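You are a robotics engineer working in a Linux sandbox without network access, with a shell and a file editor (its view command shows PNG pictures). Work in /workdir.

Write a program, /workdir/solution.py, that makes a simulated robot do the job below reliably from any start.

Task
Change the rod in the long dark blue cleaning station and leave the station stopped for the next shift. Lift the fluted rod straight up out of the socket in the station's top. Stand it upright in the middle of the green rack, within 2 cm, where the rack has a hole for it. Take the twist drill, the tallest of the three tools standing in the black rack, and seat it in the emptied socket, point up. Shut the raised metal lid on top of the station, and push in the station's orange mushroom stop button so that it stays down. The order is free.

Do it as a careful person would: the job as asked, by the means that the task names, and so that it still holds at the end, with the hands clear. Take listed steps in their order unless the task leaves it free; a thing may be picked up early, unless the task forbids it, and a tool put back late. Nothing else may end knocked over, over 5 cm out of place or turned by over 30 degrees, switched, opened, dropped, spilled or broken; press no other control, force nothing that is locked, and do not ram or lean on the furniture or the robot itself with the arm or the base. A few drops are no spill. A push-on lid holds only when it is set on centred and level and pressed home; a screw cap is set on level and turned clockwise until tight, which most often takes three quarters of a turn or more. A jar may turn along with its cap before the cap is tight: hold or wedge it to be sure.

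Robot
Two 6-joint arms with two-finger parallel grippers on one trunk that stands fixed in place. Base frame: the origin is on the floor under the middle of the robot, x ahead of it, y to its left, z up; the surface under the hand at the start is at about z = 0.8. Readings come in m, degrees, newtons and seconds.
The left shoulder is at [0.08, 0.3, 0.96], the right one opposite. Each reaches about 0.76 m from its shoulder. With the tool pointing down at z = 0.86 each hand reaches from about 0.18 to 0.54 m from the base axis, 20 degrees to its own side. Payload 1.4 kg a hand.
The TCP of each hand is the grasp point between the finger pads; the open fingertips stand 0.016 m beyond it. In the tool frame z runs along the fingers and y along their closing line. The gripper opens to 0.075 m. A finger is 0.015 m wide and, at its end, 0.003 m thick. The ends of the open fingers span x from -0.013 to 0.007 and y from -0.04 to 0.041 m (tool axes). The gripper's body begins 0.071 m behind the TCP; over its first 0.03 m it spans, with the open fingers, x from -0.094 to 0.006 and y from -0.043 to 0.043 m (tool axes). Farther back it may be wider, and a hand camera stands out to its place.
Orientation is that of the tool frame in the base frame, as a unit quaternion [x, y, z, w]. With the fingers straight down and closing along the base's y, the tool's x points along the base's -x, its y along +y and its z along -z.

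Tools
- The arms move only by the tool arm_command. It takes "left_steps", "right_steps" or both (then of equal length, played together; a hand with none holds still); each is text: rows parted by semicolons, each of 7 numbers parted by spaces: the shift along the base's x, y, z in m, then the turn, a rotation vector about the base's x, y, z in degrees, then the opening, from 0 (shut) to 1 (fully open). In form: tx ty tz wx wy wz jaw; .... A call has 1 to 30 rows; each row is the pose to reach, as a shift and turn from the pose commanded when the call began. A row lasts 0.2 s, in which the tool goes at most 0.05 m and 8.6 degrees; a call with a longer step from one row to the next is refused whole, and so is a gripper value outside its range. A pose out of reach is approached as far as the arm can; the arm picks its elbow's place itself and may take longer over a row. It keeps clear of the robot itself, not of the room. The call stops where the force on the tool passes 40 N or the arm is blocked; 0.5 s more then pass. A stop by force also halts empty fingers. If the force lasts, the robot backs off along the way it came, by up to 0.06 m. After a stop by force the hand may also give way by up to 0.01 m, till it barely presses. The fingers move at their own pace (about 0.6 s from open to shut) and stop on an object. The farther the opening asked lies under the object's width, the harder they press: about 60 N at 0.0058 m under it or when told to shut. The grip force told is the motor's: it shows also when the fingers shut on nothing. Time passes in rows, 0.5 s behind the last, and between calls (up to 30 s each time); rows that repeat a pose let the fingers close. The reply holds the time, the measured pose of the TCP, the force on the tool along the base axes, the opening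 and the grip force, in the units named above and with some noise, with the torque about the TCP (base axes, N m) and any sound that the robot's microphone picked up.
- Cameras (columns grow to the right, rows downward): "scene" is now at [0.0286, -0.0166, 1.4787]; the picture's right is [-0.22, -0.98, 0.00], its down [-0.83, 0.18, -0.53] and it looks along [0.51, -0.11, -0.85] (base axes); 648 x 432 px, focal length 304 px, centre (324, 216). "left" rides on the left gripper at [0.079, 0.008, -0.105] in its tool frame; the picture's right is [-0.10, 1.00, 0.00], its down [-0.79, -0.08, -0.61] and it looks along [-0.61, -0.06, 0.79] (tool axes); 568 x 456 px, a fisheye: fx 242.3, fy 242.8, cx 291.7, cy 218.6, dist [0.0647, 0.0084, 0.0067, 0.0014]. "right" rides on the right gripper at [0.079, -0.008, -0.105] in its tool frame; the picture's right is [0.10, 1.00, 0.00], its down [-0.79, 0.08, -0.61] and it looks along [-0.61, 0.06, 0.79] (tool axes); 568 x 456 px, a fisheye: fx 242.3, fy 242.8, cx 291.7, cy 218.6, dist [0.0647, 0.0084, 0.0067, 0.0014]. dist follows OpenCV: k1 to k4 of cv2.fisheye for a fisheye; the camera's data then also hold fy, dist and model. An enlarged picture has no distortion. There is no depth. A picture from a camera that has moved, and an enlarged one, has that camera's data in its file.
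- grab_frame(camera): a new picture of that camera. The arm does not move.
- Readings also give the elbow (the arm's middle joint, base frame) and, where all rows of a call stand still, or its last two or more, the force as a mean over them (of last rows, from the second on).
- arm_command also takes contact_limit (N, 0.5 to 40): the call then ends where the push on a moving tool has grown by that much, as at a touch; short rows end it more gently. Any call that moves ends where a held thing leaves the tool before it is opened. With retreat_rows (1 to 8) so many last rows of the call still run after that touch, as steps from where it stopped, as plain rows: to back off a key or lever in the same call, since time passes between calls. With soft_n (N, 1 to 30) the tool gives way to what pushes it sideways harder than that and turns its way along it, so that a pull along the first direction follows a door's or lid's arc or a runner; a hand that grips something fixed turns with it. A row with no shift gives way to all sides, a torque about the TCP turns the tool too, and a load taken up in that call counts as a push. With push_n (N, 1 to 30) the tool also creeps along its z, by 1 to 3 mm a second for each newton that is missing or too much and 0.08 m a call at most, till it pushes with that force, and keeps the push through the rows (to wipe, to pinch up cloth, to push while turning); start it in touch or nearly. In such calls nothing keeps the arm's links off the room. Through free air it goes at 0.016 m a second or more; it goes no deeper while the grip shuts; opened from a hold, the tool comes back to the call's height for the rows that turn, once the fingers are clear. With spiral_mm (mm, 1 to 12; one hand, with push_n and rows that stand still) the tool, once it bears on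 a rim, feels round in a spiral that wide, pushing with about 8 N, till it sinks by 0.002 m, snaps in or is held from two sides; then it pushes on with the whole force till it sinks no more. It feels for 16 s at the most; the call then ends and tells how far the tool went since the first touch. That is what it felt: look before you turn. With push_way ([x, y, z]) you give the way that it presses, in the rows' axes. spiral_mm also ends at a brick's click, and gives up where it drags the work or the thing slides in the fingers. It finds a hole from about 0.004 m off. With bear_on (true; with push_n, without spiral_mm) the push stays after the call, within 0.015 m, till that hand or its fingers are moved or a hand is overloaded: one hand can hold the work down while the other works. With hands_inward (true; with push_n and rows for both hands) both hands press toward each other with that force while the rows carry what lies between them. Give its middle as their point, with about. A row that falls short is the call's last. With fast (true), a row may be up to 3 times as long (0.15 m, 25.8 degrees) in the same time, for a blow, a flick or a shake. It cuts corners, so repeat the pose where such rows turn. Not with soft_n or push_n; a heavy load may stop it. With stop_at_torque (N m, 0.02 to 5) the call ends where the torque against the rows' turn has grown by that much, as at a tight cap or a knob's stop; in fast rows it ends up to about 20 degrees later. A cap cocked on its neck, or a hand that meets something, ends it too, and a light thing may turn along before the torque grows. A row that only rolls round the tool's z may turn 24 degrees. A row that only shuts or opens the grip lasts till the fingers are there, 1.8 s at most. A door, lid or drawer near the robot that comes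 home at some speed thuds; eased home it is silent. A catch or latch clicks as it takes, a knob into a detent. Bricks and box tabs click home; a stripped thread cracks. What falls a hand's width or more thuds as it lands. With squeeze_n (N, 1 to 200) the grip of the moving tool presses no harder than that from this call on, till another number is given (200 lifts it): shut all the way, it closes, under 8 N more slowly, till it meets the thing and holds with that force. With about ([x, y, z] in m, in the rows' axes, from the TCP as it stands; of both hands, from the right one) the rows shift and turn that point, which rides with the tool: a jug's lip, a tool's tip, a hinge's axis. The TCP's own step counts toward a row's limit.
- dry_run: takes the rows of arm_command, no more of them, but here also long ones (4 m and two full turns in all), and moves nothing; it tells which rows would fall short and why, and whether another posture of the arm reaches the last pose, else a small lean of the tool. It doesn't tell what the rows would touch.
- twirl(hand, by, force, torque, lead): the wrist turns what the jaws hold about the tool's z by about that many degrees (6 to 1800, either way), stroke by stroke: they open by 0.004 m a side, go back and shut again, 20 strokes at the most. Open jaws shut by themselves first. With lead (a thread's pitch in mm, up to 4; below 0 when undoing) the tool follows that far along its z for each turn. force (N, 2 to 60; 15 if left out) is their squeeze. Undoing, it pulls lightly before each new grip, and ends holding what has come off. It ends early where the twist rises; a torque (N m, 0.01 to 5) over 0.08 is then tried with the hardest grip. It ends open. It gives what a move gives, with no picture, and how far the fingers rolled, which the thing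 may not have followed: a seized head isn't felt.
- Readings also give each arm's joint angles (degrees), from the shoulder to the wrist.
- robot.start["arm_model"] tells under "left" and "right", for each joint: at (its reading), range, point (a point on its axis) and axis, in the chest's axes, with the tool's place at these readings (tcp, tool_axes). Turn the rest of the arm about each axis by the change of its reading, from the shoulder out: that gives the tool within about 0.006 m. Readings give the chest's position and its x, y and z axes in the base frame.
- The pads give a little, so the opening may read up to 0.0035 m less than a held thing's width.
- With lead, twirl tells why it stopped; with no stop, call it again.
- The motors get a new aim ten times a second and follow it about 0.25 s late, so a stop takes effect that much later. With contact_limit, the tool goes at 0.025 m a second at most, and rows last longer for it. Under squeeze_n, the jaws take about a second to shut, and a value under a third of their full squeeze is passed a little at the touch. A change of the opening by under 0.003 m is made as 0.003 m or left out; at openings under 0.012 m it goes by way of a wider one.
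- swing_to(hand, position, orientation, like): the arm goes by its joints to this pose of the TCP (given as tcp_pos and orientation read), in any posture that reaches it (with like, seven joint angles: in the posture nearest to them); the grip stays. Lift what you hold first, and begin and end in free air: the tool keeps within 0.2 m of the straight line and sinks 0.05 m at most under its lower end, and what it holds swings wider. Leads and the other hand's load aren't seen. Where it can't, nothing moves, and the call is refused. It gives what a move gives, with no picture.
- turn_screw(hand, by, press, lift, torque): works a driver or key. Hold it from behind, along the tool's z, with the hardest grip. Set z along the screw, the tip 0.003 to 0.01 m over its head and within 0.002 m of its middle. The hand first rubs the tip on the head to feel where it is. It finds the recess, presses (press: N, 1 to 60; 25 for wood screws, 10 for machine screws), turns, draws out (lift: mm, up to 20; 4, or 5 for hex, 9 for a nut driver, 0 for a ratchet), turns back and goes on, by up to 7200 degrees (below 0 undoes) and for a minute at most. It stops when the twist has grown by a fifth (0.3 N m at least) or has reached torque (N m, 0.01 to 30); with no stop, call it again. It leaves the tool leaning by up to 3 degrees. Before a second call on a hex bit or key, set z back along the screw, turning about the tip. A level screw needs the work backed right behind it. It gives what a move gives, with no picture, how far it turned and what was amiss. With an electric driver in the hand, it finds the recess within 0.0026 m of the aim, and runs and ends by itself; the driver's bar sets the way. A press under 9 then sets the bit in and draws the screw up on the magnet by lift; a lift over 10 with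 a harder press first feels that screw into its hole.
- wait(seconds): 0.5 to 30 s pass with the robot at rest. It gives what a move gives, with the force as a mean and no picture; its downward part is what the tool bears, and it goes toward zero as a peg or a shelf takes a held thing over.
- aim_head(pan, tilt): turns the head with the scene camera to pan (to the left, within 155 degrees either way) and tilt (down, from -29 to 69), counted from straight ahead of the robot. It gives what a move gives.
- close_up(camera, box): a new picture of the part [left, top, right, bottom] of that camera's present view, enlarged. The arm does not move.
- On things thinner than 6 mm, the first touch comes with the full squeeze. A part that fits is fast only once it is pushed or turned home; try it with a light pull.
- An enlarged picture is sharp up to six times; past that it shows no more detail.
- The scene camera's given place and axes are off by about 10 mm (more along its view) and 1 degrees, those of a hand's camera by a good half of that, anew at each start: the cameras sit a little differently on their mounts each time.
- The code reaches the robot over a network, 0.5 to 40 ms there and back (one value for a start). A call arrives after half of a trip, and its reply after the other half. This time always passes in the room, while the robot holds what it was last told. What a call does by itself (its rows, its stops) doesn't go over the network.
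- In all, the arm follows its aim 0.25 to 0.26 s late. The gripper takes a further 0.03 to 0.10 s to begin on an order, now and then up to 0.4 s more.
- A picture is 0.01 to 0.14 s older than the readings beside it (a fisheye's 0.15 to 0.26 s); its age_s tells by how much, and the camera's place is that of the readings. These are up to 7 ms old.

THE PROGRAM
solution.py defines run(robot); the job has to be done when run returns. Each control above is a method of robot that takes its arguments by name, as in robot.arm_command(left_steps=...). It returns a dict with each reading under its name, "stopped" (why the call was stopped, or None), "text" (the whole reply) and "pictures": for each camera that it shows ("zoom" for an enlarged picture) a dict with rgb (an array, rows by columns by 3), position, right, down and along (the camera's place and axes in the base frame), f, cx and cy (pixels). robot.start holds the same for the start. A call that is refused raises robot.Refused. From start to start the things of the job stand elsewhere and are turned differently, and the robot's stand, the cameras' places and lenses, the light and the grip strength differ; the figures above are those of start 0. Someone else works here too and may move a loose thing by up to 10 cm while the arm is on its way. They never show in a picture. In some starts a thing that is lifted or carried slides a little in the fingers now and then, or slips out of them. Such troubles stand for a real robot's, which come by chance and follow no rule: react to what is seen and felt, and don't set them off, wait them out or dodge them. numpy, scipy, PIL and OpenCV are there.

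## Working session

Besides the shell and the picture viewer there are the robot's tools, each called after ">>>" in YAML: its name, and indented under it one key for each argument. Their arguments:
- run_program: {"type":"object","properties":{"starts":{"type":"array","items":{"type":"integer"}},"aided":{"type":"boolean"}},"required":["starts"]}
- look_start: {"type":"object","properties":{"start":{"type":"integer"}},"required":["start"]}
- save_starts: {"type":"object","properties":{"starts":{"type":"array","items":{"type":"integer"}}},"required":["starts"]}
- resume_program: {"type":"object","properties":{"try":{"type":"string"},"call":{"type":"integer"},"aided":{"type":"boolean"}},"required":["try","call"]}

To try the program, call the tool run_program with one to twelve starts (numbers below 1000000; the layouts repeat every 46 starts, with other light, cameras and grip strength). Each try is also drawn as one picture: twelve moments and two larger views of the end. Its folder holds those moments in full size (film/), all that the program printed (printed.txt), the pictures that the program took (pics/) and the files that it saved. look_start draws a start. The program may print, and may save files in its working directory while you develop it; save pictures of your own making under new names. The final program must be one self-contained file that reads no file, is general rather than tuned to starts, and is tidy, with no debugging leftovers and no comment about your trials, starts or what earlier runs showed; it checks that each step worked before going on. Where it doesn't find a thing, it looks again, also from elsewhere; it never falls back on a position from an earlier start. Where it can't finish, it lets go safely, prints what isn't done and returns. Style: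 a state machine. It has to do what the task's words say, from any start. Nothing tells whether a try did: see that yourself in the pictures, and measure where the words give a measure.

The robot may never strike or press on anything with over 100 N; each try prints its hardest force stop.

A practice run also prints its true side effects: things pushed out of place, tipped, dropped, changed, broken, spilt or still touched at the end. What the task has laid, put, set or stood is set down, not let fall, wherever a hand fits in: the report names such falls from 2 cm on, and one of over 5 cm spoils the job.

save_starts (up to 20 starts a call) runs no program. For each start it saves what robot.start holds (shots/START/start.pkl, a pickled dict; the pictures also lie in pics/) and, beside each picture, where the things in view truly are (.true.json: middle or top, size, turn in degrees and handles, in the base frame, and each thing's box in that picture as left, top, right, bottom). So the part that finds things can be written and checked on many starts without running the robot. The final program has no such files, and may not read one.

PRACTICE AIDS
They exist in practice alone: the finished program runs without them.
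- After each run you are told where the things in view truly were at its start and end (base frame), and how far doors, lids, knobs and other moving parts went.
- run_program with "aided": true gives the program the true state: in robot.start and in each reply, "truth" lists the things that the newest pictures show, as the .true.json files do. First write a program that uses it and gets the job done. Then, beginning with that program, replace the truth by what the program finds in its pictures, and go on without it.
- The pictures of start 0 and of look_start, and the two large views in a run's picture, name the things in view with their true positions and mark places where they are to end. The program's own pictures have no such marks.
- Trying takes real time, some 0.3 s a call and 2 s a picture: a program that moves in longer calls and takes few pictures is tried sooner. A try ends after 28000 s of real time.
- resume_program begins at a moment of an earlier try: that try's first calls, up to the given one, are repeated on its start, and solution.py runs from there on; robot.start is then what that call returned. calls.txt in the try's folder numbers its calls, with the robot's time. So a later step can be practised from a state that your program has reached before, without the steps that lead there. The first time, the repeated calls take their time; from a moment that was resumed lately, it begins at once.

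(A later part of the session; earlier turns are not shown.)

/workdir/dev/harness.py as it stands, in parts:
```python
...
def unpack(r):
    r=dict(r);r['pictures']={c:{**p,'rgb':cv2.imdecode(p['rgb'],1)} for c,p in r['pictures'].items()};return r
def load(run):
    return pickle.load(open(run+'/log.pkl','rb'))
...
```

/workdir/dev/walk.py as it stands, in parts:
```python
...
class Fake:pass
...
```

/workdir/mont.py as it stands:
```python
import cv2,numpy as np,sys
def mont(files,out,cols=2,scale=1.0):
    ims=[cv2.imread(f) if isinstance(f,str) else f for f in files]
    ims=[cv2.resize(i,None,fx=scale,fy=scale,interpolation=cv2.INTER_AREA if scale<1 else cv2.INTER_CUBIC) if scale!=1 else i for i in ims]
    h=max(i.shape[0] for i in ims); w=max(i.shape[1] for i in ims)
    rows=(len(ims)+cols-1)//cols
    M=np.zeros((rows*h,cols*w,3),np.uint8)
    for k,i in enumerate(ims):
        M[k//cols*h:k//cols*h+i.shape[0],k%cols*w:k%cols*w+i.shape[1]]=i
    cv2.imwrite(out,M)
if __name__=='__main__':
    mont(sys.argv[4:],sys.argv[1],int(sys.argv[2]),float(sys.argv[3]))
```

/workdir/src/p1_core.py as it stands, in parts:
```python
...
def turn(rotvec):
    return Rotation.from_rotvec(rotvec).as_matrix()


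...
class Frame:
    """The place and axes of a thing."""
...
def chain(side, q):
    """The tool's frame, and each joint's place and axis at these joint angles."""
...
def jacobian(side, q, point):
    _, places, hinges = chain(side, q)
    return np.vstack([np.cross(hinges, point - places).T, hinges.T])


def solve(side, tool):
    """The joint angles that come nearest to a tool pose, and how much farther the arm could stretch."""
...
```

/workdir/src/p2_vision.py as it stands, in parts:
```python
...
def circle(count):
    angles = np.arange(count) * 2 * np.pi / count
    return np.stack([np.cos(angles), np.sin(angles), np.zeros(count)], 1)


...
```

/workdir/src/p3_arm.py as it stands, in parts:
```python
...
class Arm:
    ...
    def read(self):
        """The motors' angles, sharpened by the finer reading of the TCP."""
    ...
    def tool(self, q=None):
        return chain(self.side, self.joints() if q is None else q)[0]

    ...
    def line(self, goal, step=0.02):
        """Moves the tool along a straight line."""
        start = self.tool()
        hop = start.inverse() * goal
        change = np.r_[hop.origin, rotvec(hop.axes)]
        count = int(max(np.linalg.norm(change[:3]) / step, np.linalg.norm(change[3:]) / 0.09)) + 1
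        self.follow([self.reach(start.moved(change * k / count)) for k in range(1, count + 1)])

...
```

```bash
cd /workdir/dev; cat > an19.py <<'E'
# collect (aim, read) after every arm_command from the logs alone
from walk import *
def collect(run):
    st,log=load('/workdir/runs/'+run);rig=Fake();rig.robot=Fake();rig.robot.start=unpack(st);rig.readings=dict(st)
    arms={h:Arm(rig,h) for h in('left','right')};cmd={};out=[];T={}
    for i,(n,kw,r) in enumerate(log):
        if isinstance(r,tuple) or n not in('arm_command','swing_to'):continue
        h=kw.get('hand') or [k for k in kw if k.endswith('_steps')][0][:-6];a=arms[h]
        q0=a.read();t0=rig.readings['clock'];rig.readings.update(r);q=a.read()
        if n=='swing_to':cmd[h]=Frame(kw['position'],Rotation.from_quat(kw['orientation']).as_matrix());continue
        if h not in cmd:continue
        rows=np.array([[float(v) for v in row.split()] for row in kw[h+'_steps'].split(';')]);c0=cmd[h]
        aims=np.array([solve(a.side,c0)[0]]+[solve(a.side,Frame(c0.origin+w[:3],turn(np.radians(w[3:6]))@c0.axes))[0] for w in rows])
        w=rows[-1];cmd[h]=Frame(c0.origin+w[:3],turn(np.radians(w[3:6]))@c0.axes)
        if r['stopped']:cmd[h]=a.tool();continue
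        out.append(dict(run=run,i=i+1,side=a.side,q0=q0,q=q,aims=aims,dt=r['clock']-t0,width=r[h+'_grip_width'],F=np.array(r[h+'_ft_force']),M=np.array(r[h+'_wrist_torque'])))
    return out
if __name__=='__main__':
    D=sum([collect(os.path.basename(r)) for p in sys.argv[1:] for r in sorted(glob.glob('/workdir/runs/'+p))],[])
    pickle.dump(D,open('/workdir/dev/moves.pkl','wb'));print(len(D))
    for d in D:
        if np.abs(d['aims'][-1]-d['aims'][0]).max()<1e-4 and d['run'][-2:] in('t2','t5') :print(d['run'],d['i'],round(d['dt'],1),'lag0',np.degrees(d['aims'][0]-d['q0']).round(2),'moved',np.degrees(d['q']-d['q0']).round(2))
E
python3 an19.py '019_*' '018_*'
```

```text
844
019_start2 27 6.2 lag0 [-0.24  0.1   0.09  0.79  0.1  -0.19] moved [-0.22  0.05  0.03  0.58 -0.09 -0.1 ]
019_start2 37 1.3 lag0 [ 0. -0.  0. -0.  0.  0.] moved [-0.   -0.    0.01  0.01  0.   -0.  ]
019_start2 51 2.2 lag0 [-0.33  0.16 -0.09 -0.01 -0.27 -0.54] moved [ 0.02  0.02 -0.01 -0.02 -0.01  0.  ]
019_start2 62 3.7 lag0 [-0.02 -0.67  0.55  0.21 -0.33  0.09] moved [-0.04 -0.02  0.96 -0.02 -0.19  0.1 ]
019_start2 69 3.6 lag0 [-0.22 -0.28 -1.87  2.07 -0.29 -0.29] moved [-0.03 -0.08 -0.43  0.97  0.01 -0.  ]
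019_start2 77 3.4 lag0 [ 0.05 -0.42 -0.72  1.11  0.25 -0.23] moved [ 0.03 -0.03 -0.01  0.    0.09  0.  ]
019_start5 27 7.1 lag0 [ 0.42 -0.09  0.28  0.47 -0.08  0.26] moved [-0.05  0.02  0.07  0.16 -0.23  0.11]
019_start5 47 1.7 lag0 [ 0.39 -0.22  0.02  0.27  0.19 -0.04] moved [ 0.01  0.    0.01  0.01 -0.    0.  ]
019_start5 58 3.5 lag0 [ 0.25 -1.09  0.7  -0.47 -0.24  0.28] moved [-0.03  0.03  0.02  0.11  0.08  0.01]
019_start5 68 2.0 lag0 [ 0.2  -0.61  0.1  -0.21  0.25 -0.17] moved [-0.    0.01  0.   -0.   -0.   -0.  ]
019_start5 77 1.2 lag0 [ 0.25 -0.54 -0.18  0.27  0.03  0.  ] moved [ 0.01 -0.01  0.01  0.01 -0.    0.  ]
019_start5 168 1.7 lag0 [ 0.02  0.39 -0.01 -0.15 -0.2  -0.21] moved [-0.05  0.06 -0.03  0.02 -0.01 -0.  ]
019_start5 176 3.1 lag0 [-0.3   0.46 -0.49  0.49 -0.27 -0.38] moved [-0.01  0.03 -0.05  0.03  0.   -0.  ]
019_start5 188 2.8 lag0 [ 0.09 -0.47  0.09  0.09  0.22 -0.18] moved [ 0.   -0.    0.01  0.   -0.01 -0.1 ]
019_start5 202 1.0 lag0 [ 0.35 -0.15 -0.39 -0.51  0.76  0.63] moved [0. 0. 0. 0. 0. 0.]
019_start5 232 2.1 lag0 [-0.08  1.05  0.29  0.96  0.15  0.2 ] moved [ 0.05 -0.08 -0.   -0.    0.01  0.1 ]
018_start2 27 6.3 lag0 [-0.37  0.08  0.31  0.47  0.11 -0.18] moved [-0.29 -0.06  0.22  0.28 -0.05 -0.11]
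018_start2 51 2.2 lag0 [ 0.11 -0.69  0.59 -0.39  0.05  0.21] moved [-0.13 -0.26  0.25 -0.2  -0.19 -0.  ]
018_start2 62 2.2 lag0 [ 0.21 -0.77  0.5   0.05 -0.4  -0.27] moved [ 0.02  0.    0.19 -0.   -0.   -0.1 ]
```

```bash
cd /workdir/dev; cat > an20.py <<'E'
from walk import *
D=pickle.load(open('moves.pkl','rb'))
def grav(side,q):
    t,pl,hi=chain(side,q)
    pts=[((pl[1]+pl[2])/2,1.25,1),((pl[2]+pl[3])/2,0.98,2),((pl[3]+pl[4])/2,0.47,3),(pl[4],0.35,4),(t([-0.02,0,-0.1]),0.75,5)]
    return np.array([sum(m*9.81*np.cross(hi[j],p-pl[j])[2] for p,m,k in pts if k>=j) for j in range(6)])
rows=[[] for _ in range(6)]
for d in D:
    lag=d['aims'][-1]-d['q'];mv=d['q']-d['q0'];g=grav(d['side'],d['q'])
    if 0.005<d['width']<0.013:lag=lag-1.05*jacobian(d['side'],d['q'],chain(d['side'],d['q'])[0].origin)[2]/STIFFNESS
    da=np.diff(d['aims'],axis=0)
    for j in range(6):
        nz=da[np.abs(da[:,j])>1e-4,j]
        if abs(mv[j])>0.004 and len(nz) and np.sign(nz[-1])==np.sign(mv[j]):rows[j].append((d['run'],np.sign(mv[j]),g[j],np.degrees(lag[j]),np.degrees(np.abs(da[-3:,j]).max()),np.degrees(d['q'][2]),d['i']))
import matplotlib;matplotlib.use('Agg');import matplotlib.pyplot as plt
E
python3 -c "import matplotlib" ; sed -i '$d' an20.py; cat >> an20.py <<'E'
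runs=sorted({r[0] for r in rows[1]});W,H=300,230
sheet=np.full((6*H,5*W,3),255,np.uint8)
for j in range(6):
    gs=np.array([r[2] for r in rows[j]]) if j else np.array([r[5] for r in rows[j]])
    for c,run in enumerate([r for r in runs if r.startswith('019')][:5]):
        im=sheet[j*H:(j+1)*H,c*W:(c+1)*W]
        for v in(-2,-1,0,1,2):cv2.line(im,(0,int(H/2-v*50)),(W,int(H/2-v*50)),(200,200,200) if v else (0,0,0))
        cv2.line(im,(0,0),(0,H),(0,0,0));cv2.putText(im,f'{run[4:]} J{j+1} {gs.min():.1f}..{gs.max():.1f}',(4,12),0,0.4,(0,0,0))
        for r,g in zip(rows[j],gs):
            if r[0][4:]==run[4:]:cv2.circle(im,(int(10+(g-gs.min())/np.ptp(gs)*(W-20)),int(H/2-r[3]*50)),2 if r[4]<2 else 3,(0,0,220) if r[1]>0 else (220,0,0),-1 if r[4]<2 else 1)
cv2.imwrite('/workdir/pics/m.png',sheet)
E
python3 an20.py
```

```text
Traceback (most recent call last):
  File "<string>", line 1, in <module>
    import matplotlib
ModuleNotFoundError: No module named 'matplotlib'
```

View /workdir/pics/m.png

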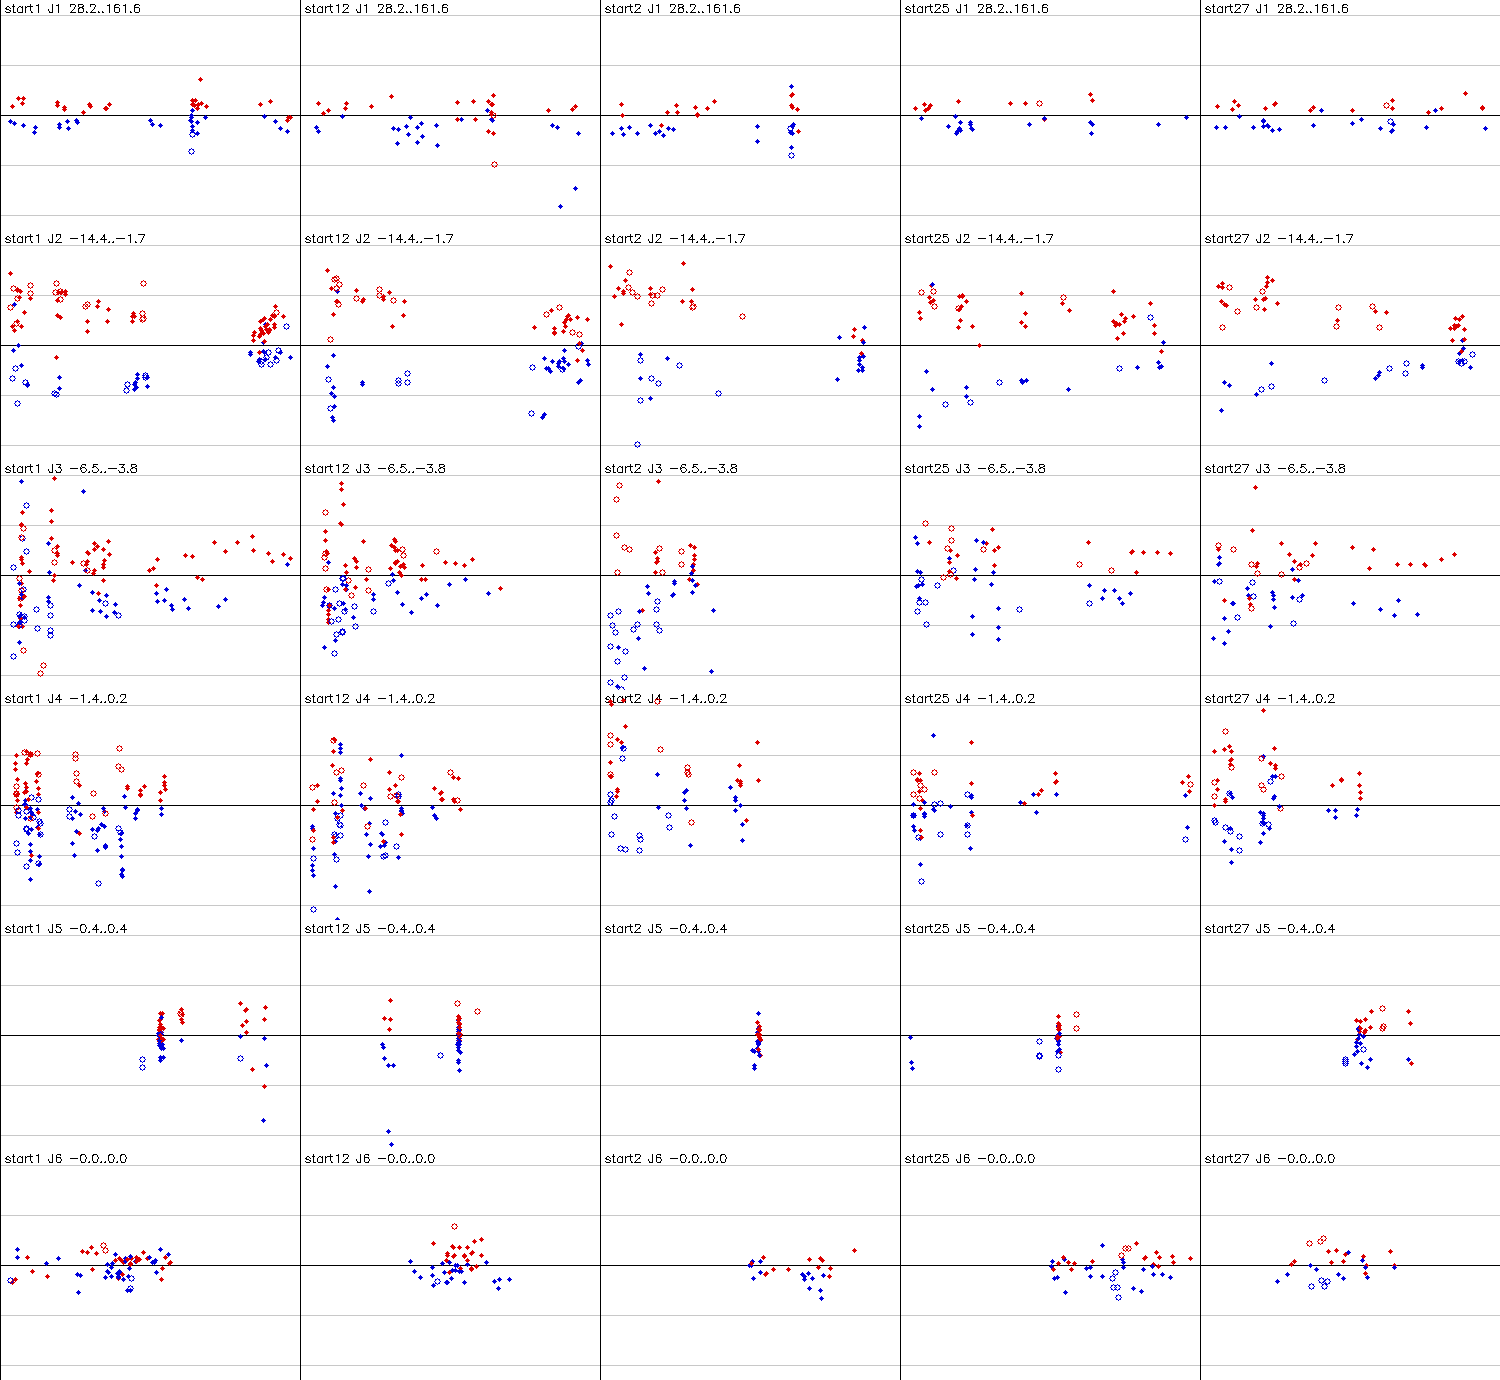

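```bash
cd /workdir/dev; python3 - <<'E'
from walk import *
D=pickle.load(open('moves.pkl','rb'))
np.set_printoptions(formatter={'float':lambda v:f'{v:5.2f}'})
for d in D:
    if d['run']=='018_start12' and 81<=d['i']<=180:
        g=np.degrees
        print(d['i'],'daim',g(d['aims'][-1]-d['aims'][0]),'moved',g(d['q']-d['q0']),'lag',g(d['aims'][-1]-d['q']))
E
python3 - <<'E'
import sys;sys.path.insert(0,'/workdir/dev')
from harness import *
st,log=load('/workdir/runs/018_start12')
print(log[93][1]);print(log[93][2]['text'])
E
```

```text
81 daim [-23.88 -17.11 31.24 -40.02 -51.39 -28.58] moved [-22.42 -18.19 31.54 -38.55 -48.48 -28.91] lag [-1.82 -0.58 -0.39 -1.43 -2.90 -0.13]
82 daim [-1.58  5.18  7.69 -12.81 -1.97  0.66] moved [-1.94  4.90  7.43 -12.38 -2.29  0.10] lag [-1.47 -0.30 -0.13 -1.86 -2.58  0.42]
85 daim [-0.00  2.62  1.30 -3.34 -0.77  0.00] moved [-0.03  2.30  1.54 -3.38 -0.60  0.10] lag [-1.44  0.03 -0.36 -1.83 -2.76  0.32]
88 daim [ 0.00  0.49  0.00 -0.66 -0.10 -0.00] moved [ 0.05  1.02 -0.02 -0.92 -0.51 -0.10] lag [-1.49 -0.50 -0.34 -1.57 -2.35  0.42]
91 daim [-0.11  0.00 -0.00 -0.16  0.00 -0.00] moved [-0.04  0.05 -0.01  0.01 -0.01  0.00] lag [-1.56 -0.55 -0.33 -1.74 -2.34  0.42]
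94 daim [-0.13 -1.27  0.12 -0.00  0.00 -0.00] moved [-0.09 -0.87  0.09 -0.51  0.02  0.19] lag [-1.60 -0.94 -0.29 -1.23 -2.35  0.22]
97 daim [-0.08  0.00  0.47  0.01 -0.00  0.00] moved [-0.06 -0.05  0.26  0.32 -0.01 -0.40] lag [-1.62 -0.88 -0.08 -1.55 -2.35  0.62]
100 daim [-0.00  0.00  0.13  0.00 -0.00  0.00] moved [-0.17 -0.01 -0.01 -0.00 -0.07 -0.11] lag [-1.45 -0.88  0.06 -1.54 -2.28  0.73]
103 daim [-0.00  0.00  0.31 -0.25 -0.34  0.00] moved [ 0.02  0.03  0.22  0.00  0.00  0.10] lag [-1.47 -0.90  0.15 -1.79 -2.63  0.63]
106 daim [ 0.00 -0.00  0.00 -0.13 -0.29  0.00] moved [ 0.09 -0.25  0.38 -0.30 -0.12  0.30] lag [-1.56 -0.65 -0.23 -1.62 -2.80  0.33]
109 daim [ 0.00 -0.00 -0.00 -0.42  0.20 -0.00] moved [-0.10  0.10 -0.02 -0.61 -0.19 -0.10] lag [-1.45 -0.76 -0.21 -1.42 -2.41  0.43]
112 daim [-0.00  0.00  0.06  0.00 -0.00  0.00] moved [ 0.00  0.01  0.00 -0.00  0.01 -0.00] lag [-1.46 -0.77 -0.15 -1.42 -2.41  0.43]
115 daim [-0.00  0.00  0.09  0.00 -0.00  0.00] moved [ 0.02 -0.03  0.30 -0.29 -0.03  0.01] lag [-1.48 -0.74 -0.36 -1.12 -2.39  0.42]
118 daim [-0.08  0.00 -0.00  0.00 -0.00  0.06] moved [-0.01 -0.07  0.04  0.01  0.01 -0.00] lag [-1.55 -0.68 -0.40 -1.14 -2.40  0.48]
121 daim [-0.07 -0.08 -0.00 -0.00  0.00  0.06] moved [-0.00  0.02 -0.00 -0.01  0.01  0.10] lag [-1.61 -0.77 -0.39 -1.13 -2.41  0.45]
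124 daim [-0.07 -0.10 -0.00 -0.00  0.00 -0.00] moved [-0.20  0.02 -0.01  0.01 -0.14 -0.09] lag [-1.48 -0.90 -0.38 -1.14 -2.27  0.53]
127 daim [-0.00 -0.07 -0.00 -0.00  0.00 -0.00] moved [ 0.01 -0.05  0.02 -0.00  0.02 -0.01] lag [-1.49 -0.92 -0.40 -1.14 -2.29  0.54]
130 daim [-0.00 -0.06 -0.00 -0.00  0.00 -0.00] moved [ 0.02  0.01 -0.01 -0.01  0.00 -0.00] lag [-1.51 -0.99 -0.39 -1.14 -2.29  0.54]
133 daim [ 0.00 -0.07 -0.00 -0.00  0.00 -0.00] moved [-0.00 -0.03 -0.04  0.08 -0.01 -0.00] lag [-1.50 -1.04 -0.35 -1.22 -2.29  0.54]
136 daim [ 0.00  0.00  0.00  0.00  0.00  0.00] moved [-0.02 -0.03  0.00  0.01 -0.01  0.00] lag [-1.49 -1.01 -0.36 -1.23 -2.28  0.54]
139 daim [ 0.00  0.00  0.00  0.00  0.00  0.00] moved [ 0.00  0.00  0.00  0.00  0.00  0.00] lag [-1.49 -1.01 -0.36 -1.23 -2.28  0.54]
142 daim [-0.00  0.00  0.00  0.00 -0.00  0.07] moved [ 0.00  0.00  0.00  0.00  0.00  0.00] lag [-1.49 -1.01 -0.36 -1.23 -2.28  0.61]
145 daim [ 0.00  0.00  0.00  0.00 -0.00  0.07] moved [ 0.00  0.00  0.00  0.00  0.00  0.00] lag [-1.49 -1.01 -0.36 -1.23 -2.28  0.67]
148 daim [ 0.00  0.00  0.00  0.00 -0.00  0.07] moved [ 0.00  0.00  0.00  0.00  0.00  0.00] lag [-1.49 -1.01 -0.36 -1.23 -2.28  0.75]
151 daim [ 0.00  0.00  0.00  0.00  0.00  0.00] moved [-0.00 -0.01 -0.00  0.00 -0.01  0.00] lag [-1.48 -1.00 -0.35 -1.23 -2.27  0.75]
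154 daim [ 0.00  0.00  0.00  0.00  0.00  0.00] moved [ 0.00  0.00  0.00  0.00  0.00  0.00] lag [-1.48 -1.00 -0.35 -1.23 -2.27  0.75]
157 daim [ 0.00  0.00  0.00  0.00  0.00  0.00] moved [ 0.00  0.00  0.00  0.00  0.00  0.00] lag [-1.48 -1.00 -0.35 -1.23 -2.27  0.75]
160 daim [ 0.00  0.00  0.00  0.00  0.00  0.00] moved [ 0.00  0.00  0.00  0.00  0.00  0.00] lag [-1.48 -1.00 -0.35 -1.23 -2.27  0.75]
163 daim [-0.00  0.00 -0.00  0.00 -0.00  0.12] moved [-0.00  0.01 -0.01 -0.01  0.01 -0.00] lag [-1.48 -1.01 -0.34 -1.22 -2.28  0.87]
166 daim [ 0.00  0.00  0.00  0.00 -0.00  0.15] moved [ 0.23 -0.42  0.00 -0.02  0.23  0.79] lag [-1.71 -0.59 -0.35 -1.21 -2.52  0.23]
169 daim [-0.00  1.34  0.00 -0.29 -0.00  0.00] moved [-0.02  0.91  0.05 -0.10 -0.14 -0.19] lag [-1.69 -0.16 -0.40 -1.40 -2.39  0.42]
172 daim [-0.00 -1.17 -0.00 -0.26  0.01 -0.00] moved [-0.17 -0.43 -0.01  0.06 -0.05 -0.18] lag [-1.52 -0.90 -0.39 -1.71 -2.33  0.60]
175 daim [ 0.00 -0.00 -0.00 -0.14  0.00 -0.00] moved [-0.00 -0.01 -0.00  0.00 -0.01  0.00] lag [-1.52 -0.88 -0.39 -1.86 -2.32  0.60]
178 daim [ 0.00 -0.00 -0.00 -0.12  0.00 -0.00] moved [ 0.07  0.02 -0.02 -0.02  0.03  0.09] lag [-1.59 -0.91 -0.37 -1.96 -2.35  0.51]
{'right_steps': '0.000183 -0.000586 0.004835 0.348278 -1.095653 -0.129449 0.000000; 0.000183 -0.000586 0.004835 0.348278 -1.095653 -0.129449 0.000000'}
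clock: 107.0
left_tcp_pos: [0.1056, 0.576, 1.0205]
left_orientation: [-0.616, 0.732, 0.19, 0.221]
left_ft_force: [1.5, 0.9, -0.2]
left_wrist_torque: [0.04, 0.01, -0.03]
left_grip_width: 0.0751
left_finger_force: 0.0
left_joint angles: [-80.4, -19.3, 0.0, 115.0, 50.4, 90.2, -0.3]
left_elbow: [0.0489, 0.2328, 1.2089]
right_tcp_pos: [0.2787, -0.0982, 0.9392]
right_orientation: [-0.512, 0.641, 0.351, 0.452]
right_ft_force: [1.4, 0.6, -0.2]
right_wrist_torque: [-0.02, 0.01, -0.02]
right_grip_width: 0.009
right_finger_force: 50.2
right_joint angles: [19.3, -23.5, 0.0, 156.4, -8.7, 37.9, -28.9]
right_elbow: [-0.0208, -0.3277, 1.202]
right joints allow a turn about the tool's z of: [150.0, -90.0]
chest position: [0.0001, -0.0, 0.9601]
chest axes: [[1.0, 0.0, 0.0], [0.0, 1.0, 0.0], [0.0, 0.0, 1.0]]
head pan, tilt: [-39.9, 54.4]
stops so far: 1, the hardest at 40 N
```

```bash
cd /workdir/dev; python3 - <<'E'
from walk import *
D=pickle.load(open('moves.pkl','rb'))
np.set_printoptions(formatter={'float':lambda v:f'{v:5.2f}'})
R=[]
for d in D:
    if d['run'] not in('019_start1','019_start12','019_start25','019_start5','019_start27','018_start1'):continue
    t=chain(d['side'],d['q'])[0];J=jacobian(d['side'],d['q'],t.origin)
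    lag=d['aims'][-1]-d['q'];lt=-J.T@np.r_[d['F'],d['M']]/STIFFNESS
    res=J@(lag-lt);step=J@(d['aims'][-1]-d['aims'][0])
    R.append((d['run'],d['i'],np.degrees(lag),np.degrees(lt),1000*res[:3],np.degrees(res[3:]),np.linalg.norm(step[:3])*1000,np.degrees(d['q'][2])))
L=np.array([r[2] for r in R]);T=np.array([r[3] for r in R]);el=np.array([r[7] for r in R])
print('corr',[round(np.corrcoef(L[:,j],T[:,j])[0,1],2) for j in range(6)],'slope',[round(np.polyfit(T[:,j],L[:,j],1)[0],2) for j in range(6)])
for name,m in(('elbow<50',el<50),('elbow>70',el>70)):
    print(name,'std diff',(L-T)[m].std(0),'pos',np.percentile([np.linalg.norm(r[4]) for r,k in zip(R,m) if k],[10,50,75,90,97]),'rot',np.percentile([np.linalg.norm(r[5]) for r,k in zip(R,m) if k],[10,50,75,90,97]))
for r in R:
    if r[0]=='019_start5' and 84<r[1]<125:print(r[1],r[2],r[3],r[4],r[5])
E
```

```text
corr [np.float64(0.43), np.float64(0.67), np.float64(0.59), np.float64(0.18), np.float64(0.09), np.float64(0.34)] slope [np.float64(0.28), np.float64(0.72), np.float64(0.46), np.float64(0.05), np.float64(0.04), np.float64(0.22)]
elbow<50 std diff [ 0.25  0.79  1.05  5.87  0.67  0.25] pos [ 7.14 26.77 46.74 63.24 73.71] rot [ 1.33  5.27  8.97 12.25 14.63]
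elbow>70 std diff [ 0.28  0.48  0.39  2.85  1.17  0.45] pos [ 3.33 10.95 18.25 26.63 38.47] rot [ 1.03  2.69  4.19  6.07  8.46]
85 [-0.05  0.24 -0.08  0.16  0.05  0.54] [-0.05  0.31  0.04 -0.95 -1.62  0.42] [ 0.28 -5.12  3.61] [-1.53 -0.83 -0.67]
87 [-0.02  0.32 -0.03 -0.11  0.40  0.43] [ 0.25 -0.02 -0.22 -1.15 -1.11  0.38] [ 0.13 -7.52 -0.18] [-2.03 -0.33 -0.84]
89 [-0.06  0.72  0.12 -0.19  0.39  0.54] [-0.32  0.25  0.29  0.47 -0.26  0.03] [ 1.49  2.68  0.41] [ 0.39 -0.89 -0.19]
91 [-0.16 -0.90  0.40 -0.39  0.29 -0.36] [-0.22 -0.17  0.06  1.21  1.93 -0.66] [ 0.10  6.43 -0.08] [ 2.77  0.05  0.55]
93 [-0.18 -1.32  0.60 -0.37  0.30 -0.20] [-0.62 -0.18  0.51  3.35  2.78 -1.20] [ 2.62 16.89  3.14] [ 6.09 -1.09  0.97]
95 [-0.12 -0.69  0.44 -0.56  0.31  0.10] [-0.91 -0.03  0.69  2.93  3.05 -0.28] [ 1.57 19.28  1.76] [ 5.38 -0.48  1.69]
97 [-0.11  0.78  0.32 -0.27 -0.21  0.70] [-0.23  0.47  0.27 -0.57 -1.06  0.59] [-0.24 -2.00 -0.22] [-0.88 -0.33 -0.26]
99 [-0.04 -0.95  0.49 -0.39 -0.71 -0.15] [-0.44 -0.27  0.14  1.74  2.24 -0.65] [-1.36 11.79 -2.66] [ 3.98  0.70  1.36]
101 [-0.04 -0.83  0.36 -0.43  0.11 -0.12] [-0.55 -0.26  0.46  3.47  2.49 -1.27] [ 3.31 18.34  2.19] [ 5.98 -1.13  1.00]
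103 [-0.04 -0.67 -0.04 -0.40  1.08 -0.13] [-0.20 -0.20  0.15  1.41  1.59 -0.37] [ 2.80  7.55  3.91] [ 2.50 -1.07  0.28]
105 [-0.07 -0.81 -0.02 -0.79  1.32 -0.18] [-0.35 -0.43  0.08  1.82  3.08 -0.67] [ 2.24 12.22  1.22] [ 3.88 -0.55  0.81]
107 [-0.05 -0.84 -0.02 -0.44  1.30 -0.15] [-0.52 -0.19  0.40  2.54  2.72 -0.72] [ 3.65 14.93  5.33] [ 4.56 -1.38  0.85]
109 [ 0.01 -0.77 -0.03 -0.43  1.31 -0.37] [-0.55 -0.29  0.24  2.00  3.02 -0.67] [ 1.61 13.66  2.58] [ 3.75 -0.59  1.17]
111 [-0.08  0.59 -0.17 -0.30  0.99 -0.06] [-0.10  0.26  0.29  0.16 -0.15  0.49] [ 2.89  0.61  3.41] [-0.56 -0.99 -0.23]
112 [ 0.01 -0.61 -1.03  0.26  0.90  0.03] [ 0.17 -0.59 -0.54 -0.51  1.99 -0.35] [-0.39  1.64 -0.60] [ 0.66  0.83  0.14]
115 [ 0.01  0.45 -0.81  0.04  0.25  0.14] [ 0.50 -0.40 -0.85 -2.83 -0.46  0.48] [-3.04 -11.73 -5.73] [-3.77  1.68 -0.64]
117 [ 0.01  0.44 -0.78  0.07  0.10  0.33] [ 0.55 -0.32 -0.86 -3.22 -0.98  0.63] [-3.31 -13.90 -5.02] [-4.23  1.58 -0.86]
119 [-0.01  0.55 -0.42 -0.18  0.12  0.21] [ 0.31 -0.18 -0.87 -3.89 -0.71  1.12] [-6.25 -15.56 -7.48] [-5.27  2.41 -0.27]
121 [-0.08 -0.72 -0.43  0.39  0.11  0.33] [-0.86 -0.22  0.55  3.42  3.38 -1.01] [ 2.55 22.90  3.09] [ 6.56 -0.48  1.50]
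123 [-0.09 -0.64 -0.43  0.55  0.13  0.32] [-0.13 -0.51 -0.18  1.12  2.07 -0.86] [-0.15  7.08 -1.79] [ 2.77  0.54  0.31]
```

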